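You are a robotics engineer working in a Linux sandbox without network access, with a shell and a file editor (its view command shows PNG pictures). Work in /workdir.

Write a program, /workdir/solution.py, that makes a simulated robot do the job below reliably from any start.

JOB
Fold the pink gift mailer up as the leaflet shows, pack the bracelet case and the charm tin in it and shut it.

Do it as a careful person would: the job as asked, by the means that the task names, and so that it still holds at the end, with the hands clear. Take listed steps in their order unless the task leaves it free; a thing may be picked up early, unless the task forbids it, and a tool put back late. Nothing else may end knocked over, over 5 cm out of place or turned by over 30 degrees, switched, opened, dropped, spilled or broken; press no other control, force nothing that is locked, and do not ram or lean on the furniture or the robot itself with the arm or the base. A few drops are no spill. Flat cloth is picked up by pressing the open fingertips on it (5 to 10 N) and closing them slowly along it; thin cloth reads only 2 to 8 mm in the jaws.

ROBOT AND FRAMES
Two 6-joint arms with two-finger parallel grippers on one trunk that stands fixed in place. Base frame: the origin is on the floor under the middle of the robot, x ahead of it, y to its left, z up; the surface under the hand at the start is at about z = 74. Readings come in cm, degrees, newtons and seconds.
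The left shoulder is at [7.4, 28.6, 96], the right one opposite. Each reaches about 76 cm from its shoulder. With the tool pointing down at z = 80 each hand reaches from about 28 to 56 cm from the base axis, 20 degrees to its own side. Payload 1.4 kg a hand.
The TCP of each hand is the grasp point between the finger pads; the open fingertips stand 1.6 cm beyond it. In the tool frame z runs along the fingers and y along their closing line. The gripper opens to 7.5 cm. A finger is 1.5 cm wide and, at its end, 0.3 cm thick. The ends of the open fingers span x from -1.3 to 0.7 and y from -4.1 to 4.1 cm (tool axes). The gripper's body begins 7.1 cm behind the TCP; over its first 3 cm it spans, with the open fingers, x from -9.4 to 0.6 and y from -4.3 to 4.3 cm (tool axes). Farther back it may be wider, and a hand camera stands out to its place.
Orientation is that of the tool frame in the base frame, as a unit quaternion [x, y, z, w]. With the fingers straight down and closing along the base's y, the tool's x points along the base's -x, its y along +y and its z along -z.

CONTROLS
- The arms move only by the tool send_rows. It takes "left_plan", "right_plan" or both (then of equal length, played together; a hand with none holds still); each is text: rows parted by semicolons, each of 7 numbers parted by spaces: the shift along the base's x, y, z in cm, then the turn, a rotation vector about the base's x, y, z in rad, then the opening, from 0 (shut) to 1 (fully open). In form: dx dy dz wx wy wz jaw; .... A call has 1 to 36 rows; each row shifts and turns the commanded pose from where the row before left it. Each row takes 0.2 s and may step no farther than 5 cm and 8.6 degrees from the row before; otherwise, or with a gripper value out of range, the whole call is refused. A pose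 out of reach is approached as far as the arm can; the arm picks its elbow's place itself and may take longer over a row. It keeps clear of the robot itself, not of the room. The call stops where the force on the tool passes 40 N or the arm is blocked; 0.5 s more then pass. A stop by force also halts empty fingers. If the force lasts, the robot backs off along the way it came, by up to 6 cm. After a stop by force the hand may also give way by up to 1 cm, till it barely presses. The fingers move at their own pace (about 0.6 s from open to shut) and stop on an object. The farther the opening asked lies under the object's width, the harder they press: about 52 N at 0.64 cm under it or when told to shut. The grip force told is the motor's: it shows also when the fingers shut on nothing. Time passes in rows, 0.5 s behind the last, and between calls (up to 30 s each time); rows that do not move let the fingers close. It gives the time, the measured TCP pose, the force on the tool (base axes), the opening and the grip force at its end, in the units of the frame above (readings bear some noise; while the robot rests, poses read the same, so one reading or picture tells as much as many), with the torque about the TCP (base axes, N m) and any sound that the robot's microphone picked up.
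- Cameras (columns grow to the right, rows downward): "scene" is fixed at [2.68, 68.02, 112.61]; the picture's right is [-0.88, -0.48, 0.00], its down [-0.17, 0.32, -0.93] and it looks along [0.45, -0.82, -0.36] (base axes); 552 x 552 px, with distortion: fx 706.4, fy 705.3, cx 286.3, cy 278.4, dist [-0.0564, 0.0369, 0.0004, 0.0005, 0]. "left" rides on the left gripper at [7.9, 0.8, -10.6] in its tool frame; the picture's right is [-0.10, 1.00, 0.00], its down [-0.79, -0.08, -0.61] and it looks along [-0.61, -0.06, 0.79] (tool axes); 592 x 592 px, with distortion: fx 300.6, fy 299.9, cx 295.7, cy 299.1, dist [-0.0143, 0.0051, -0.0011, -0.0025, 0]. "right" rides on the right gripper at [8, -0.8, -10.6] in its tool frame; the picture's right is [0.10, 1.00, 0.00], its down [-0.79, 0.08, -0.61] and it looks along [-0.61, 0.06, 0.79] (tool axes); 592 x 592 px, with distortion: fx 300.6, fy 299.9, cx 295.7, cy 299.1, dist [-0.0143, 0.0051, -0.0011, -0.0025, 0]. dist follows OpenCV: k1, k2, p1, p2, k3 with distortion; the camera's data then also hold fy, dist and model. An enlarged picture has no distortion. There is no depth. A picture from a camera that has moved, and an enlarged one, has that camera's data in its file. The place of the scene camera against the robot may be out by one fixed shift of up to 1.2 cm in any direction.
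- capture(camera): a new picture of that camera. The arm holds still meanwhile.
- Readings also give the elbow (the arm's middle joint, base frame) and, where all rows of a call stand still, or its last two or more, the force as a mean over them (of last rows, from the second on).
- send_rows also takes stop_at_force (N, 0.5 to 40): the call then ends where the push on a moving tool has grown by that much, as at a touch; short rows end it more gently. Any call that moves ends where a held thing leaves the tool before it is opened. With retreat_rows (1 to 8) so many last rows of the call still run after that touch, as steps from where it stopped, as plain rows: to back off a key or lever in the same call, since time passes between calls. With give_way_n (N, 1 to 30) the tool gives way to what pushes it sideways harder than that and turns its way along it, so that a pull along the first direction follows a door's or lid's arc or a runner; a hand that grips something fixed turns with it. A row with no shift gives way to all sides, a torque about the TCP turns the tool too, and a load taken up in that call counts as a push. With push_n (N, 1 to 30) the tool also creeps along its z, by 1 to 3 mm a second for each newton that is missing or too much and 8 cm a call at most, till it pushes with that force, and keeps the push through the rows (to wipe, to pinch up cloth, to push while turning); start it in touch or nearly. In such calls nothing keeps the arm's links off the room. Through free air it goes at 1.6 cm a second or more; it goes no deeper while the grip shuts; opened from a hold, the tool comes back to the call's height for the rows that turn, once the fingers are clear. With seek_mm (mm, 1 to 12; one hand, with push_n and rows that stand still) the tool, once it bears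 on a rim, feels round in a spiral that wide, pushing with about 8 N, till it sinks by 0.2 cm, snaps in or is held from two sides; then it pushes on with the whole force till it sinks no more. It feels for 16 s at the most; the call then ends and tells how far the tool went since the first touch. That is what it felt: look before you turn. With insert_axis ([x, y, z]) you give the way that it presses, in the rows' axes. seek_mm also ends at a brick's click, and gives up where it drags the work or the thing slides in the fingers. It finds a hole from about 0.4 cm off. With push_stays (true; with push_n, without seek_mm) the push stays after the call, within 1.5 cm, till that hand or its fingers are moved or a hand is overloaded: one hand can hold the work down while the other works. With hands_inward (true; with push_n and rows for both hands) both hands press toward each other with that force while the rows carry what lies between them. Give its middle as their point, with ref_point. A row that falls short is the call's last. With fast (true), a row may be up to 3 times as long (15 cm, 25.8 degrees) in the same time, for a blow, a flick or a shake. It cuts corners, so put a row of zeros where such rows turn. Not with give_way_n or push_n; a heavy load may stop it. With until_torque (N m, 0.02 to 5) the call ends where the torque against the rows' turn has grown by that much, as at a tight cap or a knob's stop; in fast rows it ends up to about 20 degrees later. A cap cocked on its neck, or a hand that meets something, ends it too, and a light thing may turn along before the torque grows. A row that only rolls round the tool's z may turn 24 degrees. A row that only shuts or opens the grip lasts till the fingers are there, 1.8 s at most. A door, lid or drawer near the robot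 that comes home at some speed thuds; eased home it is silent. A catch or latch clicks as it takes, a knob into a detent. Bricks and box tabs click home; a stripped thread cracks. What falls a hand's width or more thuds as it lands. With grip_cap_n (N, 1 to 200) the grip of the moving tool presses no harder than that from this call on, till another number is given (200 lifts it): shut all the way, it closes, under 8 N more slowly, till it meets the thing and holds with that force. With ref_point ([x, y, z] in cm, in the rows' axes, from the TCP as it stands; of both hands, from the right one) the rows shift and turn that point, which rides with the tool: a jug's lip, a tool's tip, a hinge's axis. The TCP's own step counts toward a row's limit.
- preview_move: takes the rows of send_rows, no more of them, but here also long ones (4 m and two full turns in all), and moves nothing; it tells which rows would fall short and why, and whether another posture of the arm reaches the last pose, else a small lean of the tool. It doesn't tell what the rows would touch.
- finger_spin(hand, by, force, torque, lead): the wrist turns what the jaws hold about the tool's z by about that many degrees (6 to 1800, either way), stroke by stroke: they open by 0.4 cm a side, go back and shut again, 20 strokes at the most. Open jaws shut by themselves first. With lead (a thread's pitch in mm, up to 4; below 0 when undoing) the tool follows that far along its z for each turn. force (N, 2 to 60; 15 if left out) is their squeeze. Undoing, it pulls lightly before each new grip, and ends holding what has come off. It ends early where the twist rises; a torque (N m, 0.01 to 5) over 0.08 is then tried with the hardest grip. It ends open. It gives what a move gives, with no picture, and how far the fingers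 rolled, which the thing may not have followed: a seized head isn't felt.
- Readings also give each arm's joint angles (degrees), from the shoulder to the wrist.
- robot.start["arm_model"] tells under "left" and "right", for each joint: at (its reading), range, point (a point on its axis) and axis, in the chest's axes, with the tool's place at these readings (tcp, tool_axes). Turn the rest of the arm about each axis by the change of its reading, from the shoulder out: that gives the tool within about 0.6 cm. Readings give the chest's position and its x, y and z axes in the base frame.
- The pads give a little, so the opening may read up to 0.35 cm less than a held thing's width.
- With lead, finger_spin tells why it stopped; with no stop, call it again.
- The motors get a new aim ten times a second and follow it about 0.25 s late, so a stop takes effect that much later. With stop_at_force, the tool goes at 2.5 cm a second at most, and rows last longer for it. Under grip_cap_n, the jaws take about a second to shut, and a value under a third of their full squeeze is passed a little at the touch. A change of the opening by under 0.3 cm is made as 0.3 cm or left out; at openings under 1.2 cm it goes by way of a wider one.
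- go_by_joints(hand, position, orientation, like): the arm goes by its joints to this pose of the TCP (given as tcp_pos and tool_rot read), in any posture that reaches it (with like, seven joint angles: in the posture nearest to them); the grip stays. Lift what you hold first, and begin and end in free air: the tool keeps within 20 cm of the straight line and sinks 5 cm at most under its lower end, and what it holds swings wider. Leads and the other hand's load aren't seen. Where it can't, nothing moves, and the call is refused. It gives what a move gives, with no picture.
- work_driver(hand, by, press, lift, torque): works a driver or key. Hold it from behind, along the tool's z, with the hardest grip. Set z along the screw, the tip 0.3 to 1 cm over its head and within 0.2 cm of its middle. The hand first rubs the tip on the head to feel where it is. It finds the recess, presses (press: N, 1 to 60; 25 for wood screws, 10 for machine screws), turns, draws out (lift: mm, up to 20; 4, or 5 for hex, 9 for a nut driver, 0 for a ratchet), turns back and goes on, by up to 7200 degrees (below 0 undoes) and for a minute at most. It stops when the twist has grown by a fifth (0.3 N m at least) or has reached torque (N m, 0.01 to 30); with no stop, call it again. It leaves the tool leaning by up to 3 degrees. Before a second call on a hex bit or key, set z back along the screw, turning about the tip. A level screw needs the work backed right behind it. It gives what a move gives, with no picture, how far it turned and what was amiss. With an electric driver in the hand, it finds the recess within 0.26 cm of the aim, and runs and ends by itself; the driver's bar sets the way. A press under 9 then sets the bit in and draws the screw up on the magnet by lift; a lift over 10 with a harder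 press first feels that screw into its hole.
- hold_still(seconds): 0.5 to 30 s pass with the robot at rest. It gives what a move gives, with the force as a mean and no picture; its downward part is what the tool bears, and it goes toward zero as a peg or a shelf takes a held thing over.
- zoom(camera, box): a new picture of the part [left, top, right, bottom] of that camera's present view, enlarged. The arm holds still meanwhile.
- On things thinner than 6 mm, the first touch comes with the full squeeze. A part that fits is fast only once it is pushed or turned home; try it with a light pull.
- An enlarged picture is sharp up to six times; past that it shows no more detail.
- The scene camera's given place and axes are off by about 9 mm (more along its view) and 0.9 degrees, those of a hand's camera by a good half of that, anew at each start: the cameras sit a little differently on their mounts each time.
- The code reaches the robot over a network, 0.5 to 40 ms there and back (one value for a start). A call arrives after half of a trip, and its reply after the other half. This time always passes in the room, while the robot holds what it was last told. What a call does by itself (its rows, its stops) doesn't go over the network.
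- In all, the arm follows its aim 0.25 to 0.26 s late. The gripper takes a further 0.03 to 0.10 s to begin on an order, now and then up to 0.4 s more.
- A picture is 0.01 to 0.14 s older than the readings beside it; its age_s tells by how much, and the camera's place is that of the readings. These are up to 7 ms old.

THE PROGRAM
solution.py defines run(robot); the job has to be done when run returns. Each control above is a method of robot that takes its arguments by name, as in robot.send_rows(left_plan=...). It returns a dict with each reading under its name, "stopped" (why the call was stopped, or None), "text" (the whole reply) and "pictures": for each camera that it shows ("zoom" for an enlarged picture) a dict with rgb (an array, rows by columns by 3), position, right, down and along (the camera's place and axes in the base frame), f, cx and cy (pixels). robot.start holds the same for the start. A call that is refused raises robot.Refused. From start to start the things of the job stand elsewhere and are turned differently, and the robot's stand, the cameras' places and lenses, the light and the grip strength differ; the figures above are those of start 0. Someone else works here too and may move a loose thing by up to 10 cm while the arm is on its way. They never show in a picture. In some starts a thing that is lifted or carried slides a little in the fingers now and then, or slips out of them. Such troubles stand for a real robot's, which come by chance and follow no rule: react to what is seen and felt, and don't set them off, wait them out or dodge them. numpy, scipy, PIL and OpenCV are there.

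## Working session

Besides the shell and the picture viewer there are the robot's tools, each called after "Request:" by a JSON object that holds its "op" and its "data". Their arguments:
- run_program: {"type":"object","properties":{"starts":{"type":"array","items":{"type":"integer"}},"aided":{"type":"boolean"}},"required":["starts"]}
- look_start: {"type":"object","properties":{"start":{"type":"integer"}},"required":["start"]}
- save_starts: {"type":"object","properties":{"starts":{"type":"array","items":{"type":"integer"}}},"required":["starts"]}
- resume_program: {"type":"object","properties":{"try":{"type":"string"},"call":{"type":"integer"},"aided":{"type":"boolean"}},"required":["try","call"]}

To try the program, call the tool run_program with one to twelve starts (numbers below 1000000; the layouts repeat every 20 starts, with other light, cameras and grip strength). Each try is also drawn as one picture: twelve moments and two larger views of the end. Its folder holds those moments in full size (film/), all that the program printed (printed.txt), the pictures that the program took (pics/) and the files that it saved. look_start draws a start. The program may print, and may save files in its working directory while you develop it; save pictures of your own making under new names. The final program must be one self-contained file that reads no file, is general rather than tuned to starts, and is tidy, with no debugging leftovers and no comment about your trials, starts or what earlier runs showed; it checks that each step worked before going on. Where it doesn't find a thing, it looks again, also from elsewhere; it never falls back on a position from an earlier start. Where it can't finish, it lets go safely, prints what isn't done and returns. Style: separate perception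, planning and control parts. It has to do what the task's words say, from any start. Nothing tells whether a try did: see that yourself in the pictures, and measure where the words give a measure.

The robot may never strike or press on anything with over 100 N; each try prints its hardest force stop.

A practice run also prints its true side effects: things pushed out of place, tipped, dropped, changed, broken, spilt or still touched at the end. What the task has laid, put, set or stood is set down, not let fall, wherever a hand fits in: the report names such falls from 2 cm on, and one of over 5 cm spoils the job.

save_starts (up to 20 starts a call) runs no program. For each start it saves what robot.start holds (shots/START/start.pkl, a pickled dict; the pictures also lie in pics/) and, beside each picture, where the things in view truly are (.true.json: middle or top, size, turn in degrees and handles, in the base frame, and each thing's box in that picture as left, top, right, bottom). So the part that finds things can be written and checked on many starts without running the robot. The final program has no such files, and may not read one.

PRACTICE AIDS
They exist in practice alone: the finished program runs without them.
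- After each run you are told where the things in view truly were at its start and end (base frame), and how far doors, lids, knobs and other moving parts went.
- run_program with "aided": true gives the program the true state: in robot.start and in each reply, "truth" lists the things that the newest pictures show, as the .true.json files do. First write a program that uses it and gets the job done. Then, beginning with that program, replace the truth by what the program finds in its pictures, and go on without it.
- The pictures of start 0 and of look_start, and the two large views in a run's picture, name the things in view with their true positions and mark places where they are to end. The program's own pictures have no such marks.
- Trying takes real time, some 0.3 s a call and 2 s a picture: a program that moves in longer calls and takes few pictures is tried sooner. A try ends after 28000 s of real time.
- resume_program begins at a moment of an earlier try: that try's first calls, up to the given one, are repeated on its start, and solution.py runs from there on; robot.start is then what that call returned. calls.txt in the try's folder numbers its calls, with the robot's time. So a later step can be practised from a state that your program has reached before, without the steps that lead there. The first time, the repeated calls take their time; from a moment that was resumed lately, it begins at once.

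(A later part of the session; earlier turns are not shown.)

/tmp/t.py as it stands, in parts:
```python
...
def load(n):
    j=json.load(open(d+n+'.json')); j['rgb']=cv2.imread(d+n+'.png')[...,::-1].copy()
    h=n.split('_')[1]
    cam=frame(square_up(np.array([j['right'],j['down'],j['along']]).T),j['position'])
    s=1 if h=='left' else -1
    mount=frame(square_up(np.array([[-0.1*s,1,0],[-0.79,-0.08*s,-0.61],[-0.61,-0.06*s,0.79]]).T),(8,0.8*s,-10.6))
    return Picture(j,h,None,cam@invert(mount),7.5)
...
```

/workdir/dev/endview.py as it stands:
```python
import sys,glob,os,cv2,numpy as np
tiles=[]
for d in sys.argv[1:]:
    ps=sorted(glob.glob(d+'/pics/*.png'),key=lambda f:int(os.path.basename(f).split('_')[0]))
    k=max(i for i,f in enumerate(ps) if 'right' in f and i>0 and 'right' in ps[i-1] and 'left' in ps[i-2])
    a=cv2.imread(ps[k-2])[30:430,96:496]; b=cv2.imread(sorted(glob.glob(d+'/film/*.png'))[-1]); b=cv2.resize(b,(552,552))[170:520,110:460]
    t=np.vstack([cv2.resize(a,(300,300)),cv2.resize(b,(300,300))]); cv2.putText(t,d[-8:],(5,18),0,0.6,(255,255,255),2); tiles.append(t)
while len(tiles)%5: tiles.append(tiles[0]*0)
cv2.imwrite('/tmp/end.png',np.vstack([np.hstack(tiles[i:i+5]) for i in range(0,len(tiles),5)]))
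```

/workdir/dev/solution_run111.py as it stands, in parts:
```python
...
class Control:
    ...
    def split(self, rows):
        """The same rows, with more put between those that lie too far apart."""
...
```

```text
truly, parts that move: pink gift mailer back wall turns from 90 (shut) to 0 (open) degrees: -0 at the start, -1.5 to 90.5 on the way, 87.9 at the end; pink gift mailer inner wall turns from 90 (shut) to 0 (open) degrees: -0 at the start, -0 to 122.1 on the way, 88.8 at the end; pink gift mailer wall top turns from 90 (shut) to 0 (open) degrees: -0 at the start, -0 to 91.7 on the way, 90.5 at the end; pink gift mailer right front ear turns from 90 (shut) to 0 (open) degrees: -0 at the start, -7.7 to 165.4 on the way, 89.6 at the end; pink gift mailer left back ear turns from 90 (shut) to 0 (open) degrees: 0 at the start, -7.1 to 169 on the way, 89.6 at the end; pink gift mailer front wall turns from 90 (shut) to 0 (open) degrees: -0 at the start, -0.2 to 90.5 on the way, 89.5 at the end; pink gift mailer lid turns from 90 (shut) to 0 (open) degrees: -0 at the start, -0.8 to 93 on the way, 93 at the end; pink gift mailer left lid wing turns from 90 (shut) to 0 (open) degrees: 0 at the start, 0 to 160.5 on the way, 95.3 at the end
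The mailer is folded, packed and shut.

start 618: the program ran to its end; ended at 1405 s after 787 calls; force stops 0; side effects: none; picture: runs/112_start618/film.png
truly, at the start (base frame, cm): pink gift mailer middle [40.1, 6.6, 74.1], turned -159.0 degrees; bracelet case middle [49.4, -37.7, 74.9], turned -57.0 degrees; pink gift mailer inside top [40.2, 6.4, 74.3], turned -159.0 degrees; charm tin middle [45.1, 40.9, 74.8], turned 63.0 degrees; pink gift mailer right back ear middle [33.0, -7.1, 74.1], turned to 0.0 degrees (shut 90.0, open 0.0); pink gift mailer right lid wing middle [37.7, -16.6, 74.1], turned to 0.0 degrees (shut 90.0, open 0.0); pink gift mailer inner wall middle [34.2, 22.4, 74.1], turned to -0.0 degrees (shut 90.0, open 0.0); pink gift mailer right side middle [29.3, 2.5, 74.1], turned to -0.0 degrees (shut 90.0, open 0.0); pink gift mailer wall top middle [35.3, 19.4, 74.1], turned to -0.0 degrees (shut 90.0, open 0.0); pink gift mailer back wall middle [43.8, -3.3, 74.1], turned to -0.0 degrees (shut 90.0, open 0.0); pink gift mailer front wall middle [36.4, 16.4, 74.1], turned to -0.0 degrees (shut 90.0, open 0.0); pink gift mailer lid middle [47.3, -12.6, 74.1], turned to 0.0 degrees (shut 90.0, open 0.0); pink gift mailer left front ear middle [47.3, 20.2, 74.1], turned to -0.0 degrees (shut 90.0, open 0.0); pink gift mailer right front ear middle [25.8, 12.2, 74.1], turned to -0.0 degrees (shut 90.0, open 0.0); pink gift mailer lid flap middle [50.7, -21.6, 74.1], turned to 0.0 degrees (shut 90.0, open 0.0); pink gift mailer left side middle [50.9, 10.6, 74.1], turned to -0.0 degrees (shut 90.0, open 0.0)
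truly, at the end (base frame, cm): pink gift mailer middle [40.9, 6.1, 74.1], turned -178.0 degrees; pink gift mailer inside top [40.9, 5.9, 74.3], turned -178.0 degrees; pink gift mailer wall top middle [40.7, 13.4, 79.8], turned to 91.1 degrees (shut 90.0, open 0.0); pink gift mailer front wall middle [40.7, 13.8, 77.0], turned to 89.5 degrees (shut 90.0, open 0.0); pink gift mailer inner wall middle [40.7, 13.0, 77.0], turned to 88.1 degrees (shut 90.0, open 0.0); pink gift mailer lid flap middle [40.7, 12.6, 77.2], turned to 86.5 degrees (shut 90.0, open 0.0); pink gift mailer right side middle [32.2, 5.8, 77.0], turned to 89.5 degrees (shut 90.0, open 0.0); pink gift mailer right lid wing middle [32.8, 5.4, 77.5], turned to 93.9 degrees (shut 90.0, open 0.0); pink gift mailer lid middle [40.9, 5.4, 79.7], turned to 93.3 degrees (shut 90.0, open 0.0); pink gift mailer right back ear middle [35.3, -1.4, 77.0], turned to 89.5 degrees (shut 90.0, open 0.0); pink gift mailer left lid wing middle [48.8, 5.9, 77.5], turned to 96.5 degrees (shut 90.0, open 0.0); pink gift mailer left side middle [49.5, 6.3, 77.0], turned to 89.5 degrees (shut 90.0, open 0.0); pink gift mailer back wall middle [41.1, -1.7, 77.0], turned to 87.9 degrees (shut 90.0, open 0.0); folding leaflet middle [70.1, 39.0, 87.3], turned 90.0 degrees; pink gift mailer left back ear middle [46.8, -1.1, 77.0], turned to 89.5 degrees (shut 90.0, open 0.0)
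truly, parts that move: pink gift mailer right back ear turns from 90 (shut) to 0 (open) degrees: 0 at the start, -3.4 to 163.8 on the way, 89.5 at the end; pink gift mailer right lid wing turns from 90 (shut) to 0 (open) degrees: 0 at the start, 0 to 158.3 on the way, 93.9 at the end; pink gift mailer inner wall turns from 90 (shut) to 0 (open) degrees: -0 at the start, -0.5 to 123.8 on the way, 88.1 at the end; pink gift mailer right side turns from 90 (shut) to 0 (open) degrees: -0 at the start, -0 to 136.3 on the way, 89.5 at the end; pink gift mailer wall top turns from 90 (shut) to 0 (open) degrees: -0 at the start, -0 to 92.3 on the way, 91.1 at the end; pink gift mailer back wall turns from 90 (shut) to 0 (open) degrees: -0 at the start, -1.9 to 90.4 on the way, 87.9 at the end; pink gift mailer front wall turns from 90 (shut) to 0 (open) degrees: -0 at the start, -0.2 to 90.7 on the way, 89.5 at the end; pink gift mailer lid turns from 90 (shut) to 0 (open) degrees: 0 at the start, -0.8 to 93.3 on the way, 93.3 at the end
The mailer is folded, packed and shut.

start 619: the program ran to its end; ended at 1477 s after 821 calls; force stops 0; side effects: none; picture: runs/112_start619/film.png
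truly, at the start (base frame, cm): pink gift mailer middle [47.6, 19.2, 74.1], turned -166.0 degrees; bracelet case middle [48.6, -23.4, 74.9], turned -150.0 degrees; pink gift mailer inside top [47.6, 19.1, 74.3], turned -166.0 degrees; charm tin middle [52.7, 47.3, 74.8], turned 142.0 degrees; pink gift mailer right front ear middle [33.9, 26.4, 74.1], turned to -0.0 degrees (shut 90.0, open 0.0); pink gift mailer inner wall middle [43.5, 35.6, 74.1], turned to -0.0 degrees (shut 90.0, open 0.0); pink gift mailer wall top middle [44.3, 32.5, 74.1], turned to -0.0 degrees (shut 90.0, open 0.0); pink gift mailer front wall middle [45.0, 29.4, 74.1], turned to -0.0 degrees (shut 90.0, open 0.0); pink gift mailer right side middle [36.4, 16.4, 74.1], turned to -0.0 degrees (shut 90.0, open 0.0); pink gift mailer left front ear middle [56.3, 31.9, 74.1], turned to -0.0 degrees (shut 90.0, open 0.0); pink gift mailer right back ear middle [38.9, 6.5, 74.1], turned to 0.0 degrees (shut 90.0, open 0.0); pink gift mailer left side middle [58.8, 22.0, 74.1], turned to -0.0 degrees (shut 90.0, open 0.0); pink gift mailer back wall middle [50.1, 9.0, 74.1], turned to -0.0 degrees (shut 90.0, open 0.0); pink gift mailer left back ear middle [61.2, 12.0, 74.1], turned to 0.0 degrees (shut 90.0, open 0.0); pink gift mailer right lid wing middle [42.5, -3.5, 74.1], turned to 0.0 degrees (shut 90.0, open 0.0); pink gift mailer lid flap middle [54.8, -10.0, 74.1], turned to 0.0 degrees (shut 90.0, open 0.0)
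truly, at the end (base frame, cm): pink gift mailer middle [40.7, 5.9, 74.1], turned 179.0 degrees; pink gift mailer inside top [40.7, 5.8, 74.3], turned 179.0 degrees; pink gift mailer wall top middle [40.8, 13.3, 79.8], turned to 92.4 degrees (shut 90.0, open 0.0); pink gift mailer front wall middle [40.8, 13.6, 77.0], turned to 89.5 degrees (shut 90.0, open 0.0); pink gift mailer inner wall middle [40.8, 12.9, 77.0], turned to 87.6 degrees (shut 90.0, open 0.0); pink gift mailer lid flap middle [40.8, 12.5, 77.2], turned to 85.9 degrees (shut 90.0, open 0.0); pink gift mailer right side middle [32.1, 6.0, 77.0], turned to 89.5 degrees (shut 90.0, open 0.0); pink gift mailer right lid wing middle [32.6, 5.6, 77.5], turned to 91.5 degrees (shut 90.0, open 0.0); pink gift mailer lid middle [40.7, 5.2, 79.7], turned to 93.2 degrees (shut 90.0, open 0.0); pink gift mailer right back ear middle [34.9, -1.3, 77.0], turned to 89.5 degrees (shut 90.0, open 0.0); pink gift mailer left lid wing middle [48.8, 5.4, 77.5], turned to 94.6 degrees (shut 90.0, open 0.0); pink gift mailer back wall middle [40.6, -1.8, 77.0], turned to 87.9 degrees (shut 90.0, open 0.0); pink gift mailer left side middle [49.4, 5.8, 77.0], turned to 89.5 degrees (shut 90.0, open 0.0); pink gift mailer left back ear middle [46.4, -1.5, 77.0], turned to 89.5 degrees (shut 90.0, open 0.0)
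truly, parts that move: pink gift mailer right front ear turns from 90 (shut) to 0 (open) degrees: -0 at the start, -5.7 to 163.5 on the way, 89.6 at the end; pink gift mailer inner wall turns from 90 (shut) to 0 (open) degrees: -0 at the start, -0.4 to 122.5 on the way, 87.6 at the end; pink gift mailer wall top turns from 90 (shut) to 0 (open) degrees: -0 at the start, -0 to 92.8 on the way, 92.4 at the end; pink gift mailer front wall turns from 90 (shut) to 0 (open) degrees: -0 at the start, -0.2 to 90.5 on the way, 89.5 at the end; pink gift mailer right side turns from 90 (shut) to 0 (open) degrees: -0 at the start, -0.1 to 137.5 on the way, 89.5 at the end; pink gift mailer left front ear turns from 90 (shut) to 0 (open) degrees: -0 at the start, -2.1 to 152.5 on the way, 89.6 at the end; pink gift mailer right back ear turns from 90 (shut) to 0 (open) degrees: 0 at the start, -5.6 to 167.2 on the way, 89.5 at the end; pink gift mailer left side turns from 90 (shut) to 0 (open) degrees: -0 at the start, -0 to 135.4 on the way, 89.5 at the end
The mailer is folded, packed and shut.
```

```bash
cd /workdir; python3 dev/endview.py runs/112_start61[0-9]; python3 - <<'E'
import json,glob,collections
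N=collections.defaultdict(dict)
for g in glob.glob('shots/*/pics/*.true.json')+glob.glob('shots/*/*.true.json'):
    s=int(g.split('/')[1])%20
    for t in json.load(open(g))['things']:
        if 'leaflet' in t['name']: N[s][t['name']]=(t['centre'][:2],t['yaw'])
for s in sorted(N): print(s,N[s])
E
cmp solution.py dev/solution_run111.py && echo unchanged; cat src/*.py | cmp - solution.py && echo same-as-src
```

```text
7 {'mailer leaflet': ([67.3, -10.3], -90.0)}
11 {'mailer leaflet': ([59.0, -23.9], -96.0)}
unchanged
same-as-src
```

View /tmp/end.png

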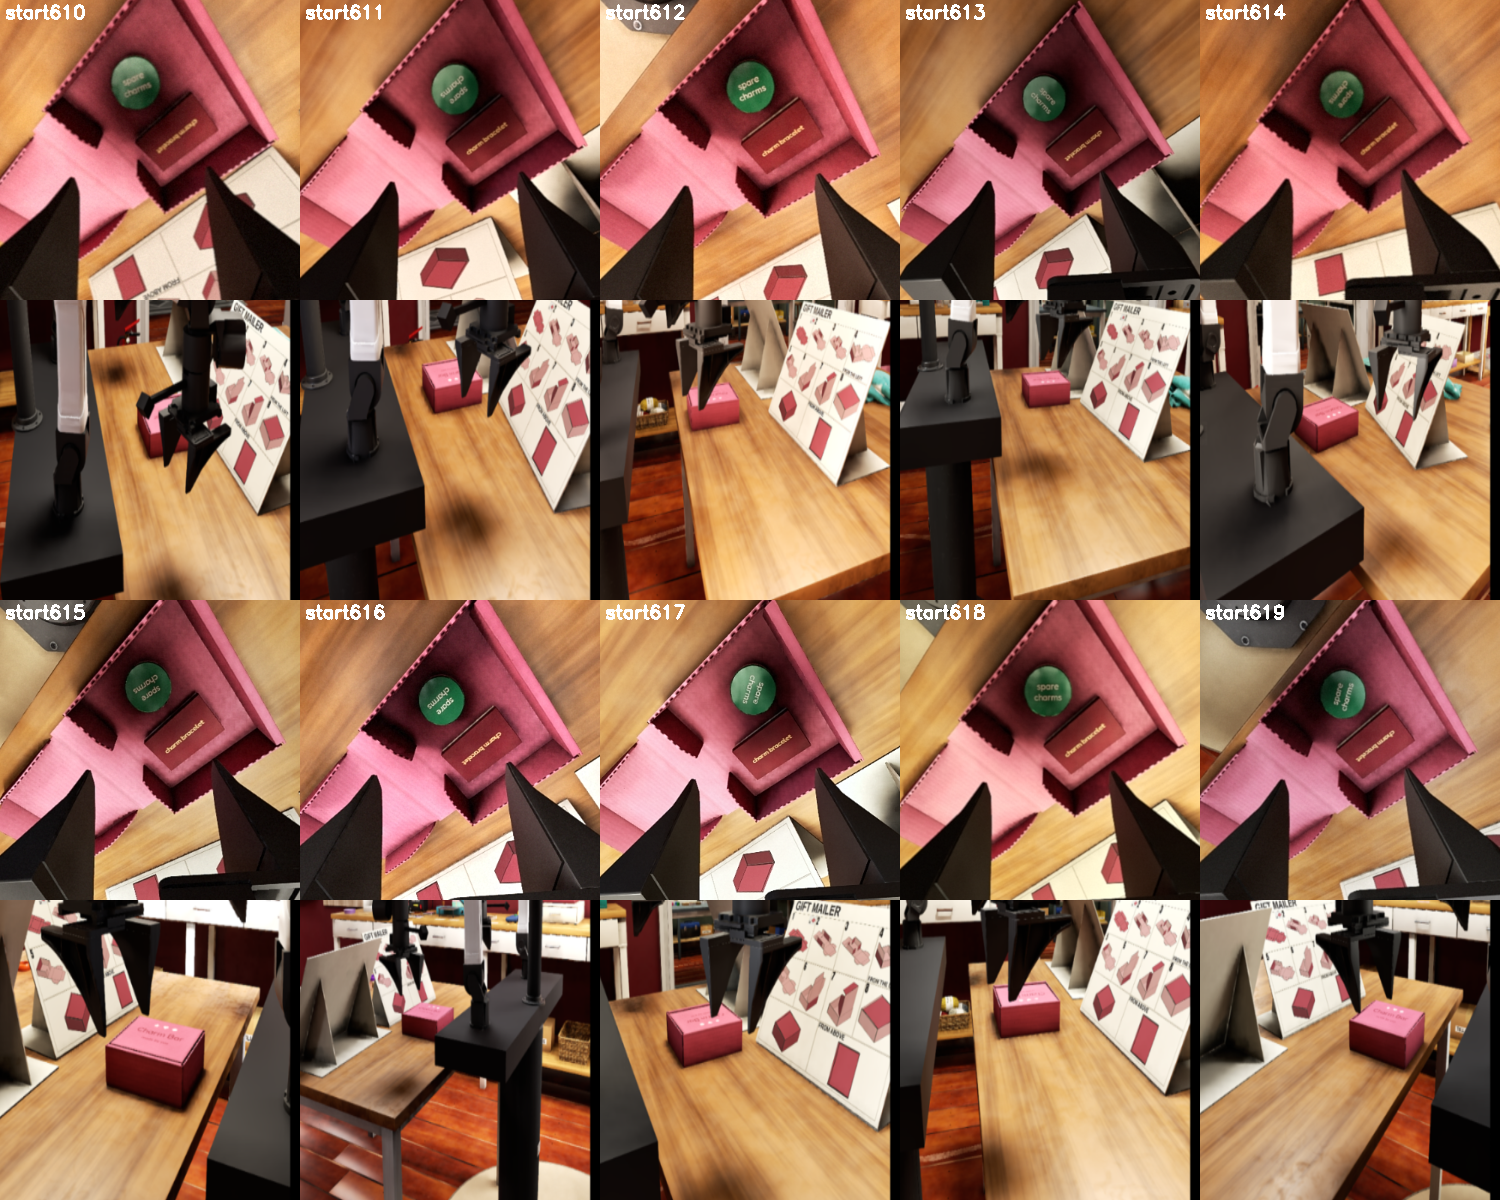

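```bash
cd /workdir; sed -n 1,30p solution.py; echo ...; grep -n "open(\|pickle\|truth\|json\|imread\|imwrite\|print(\|time\.\|TODO" solution.py; echo; grep -n "#\|\"\"\"" solution.py | grep -i "start \|starts\|trial\|run \|runs\|earlier\|debug\|showed\|layout"; python3 - <<'E'
import ast,re
s=open('solution.py').read(); t=ast.parse(s)
names=[n.name for n in ast.walk(t) if isinstance(n,(ast.FunctionDef,ast.ClassDef))]+[x.id for n in t.body if isinstance(n,ast.Assign) for g in n.targets for x in ast.walk(g) if isinstance(x,ast.Name)]
names+=[(a.asname or a.name) for n in t.body if isinstance(n,(ast.Import,ast.ImportFrom)) for a in n.names]
print('unused:',[n for n in set(names) if len(re.findall(r'\b'+re.escape(n)+r'\b',s))<2])
E
```

```text
"""Fold a roll-end gift mailer with two arms, pack two things in it and shut it.

Parts: geometry (mailer and arm models), perception (one estimate of the arms'
errors and the mailer's state, fed by pictures), control (moves in true
coordinates) and planning (the folding steps).  Units: cm and degrees.
"""
import re
from collections import Counter
from contextlib import contextmanager, suppress
from functools import cached_property

import cv2
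import numpy as np
from scipy.ndimage import grey_dilation, grey_opening, map_coordinates
from scipy.spatial.transform import Rotation

HANDS = ("left", "right")
TABLE = 74.0
EX, EY, EZ = np.eye(3)


class Trouble(Exception):
    """A step cannot be carried out or did not work."""


# =============================================================================
# Geometry
# =============================================================================

def vec(*values):
...
1305:            print(f"Backing off: {trouble}.")
1367:        """Pictures of the whole table, from somewhat other places each time."""
2274:                print(f"Could not {name}: {trouble}.")
2285:    print(f"Not done: {undone}, and the steps after it." if undone else "The mailer is folded, packed and shut.")

938:        """In free air: tells the arm outright to be where it is, so that later rows start from a known pose."""
2027:    """The order of the work: each step is chosen by what the last look showed."""
unused: ['run']
```

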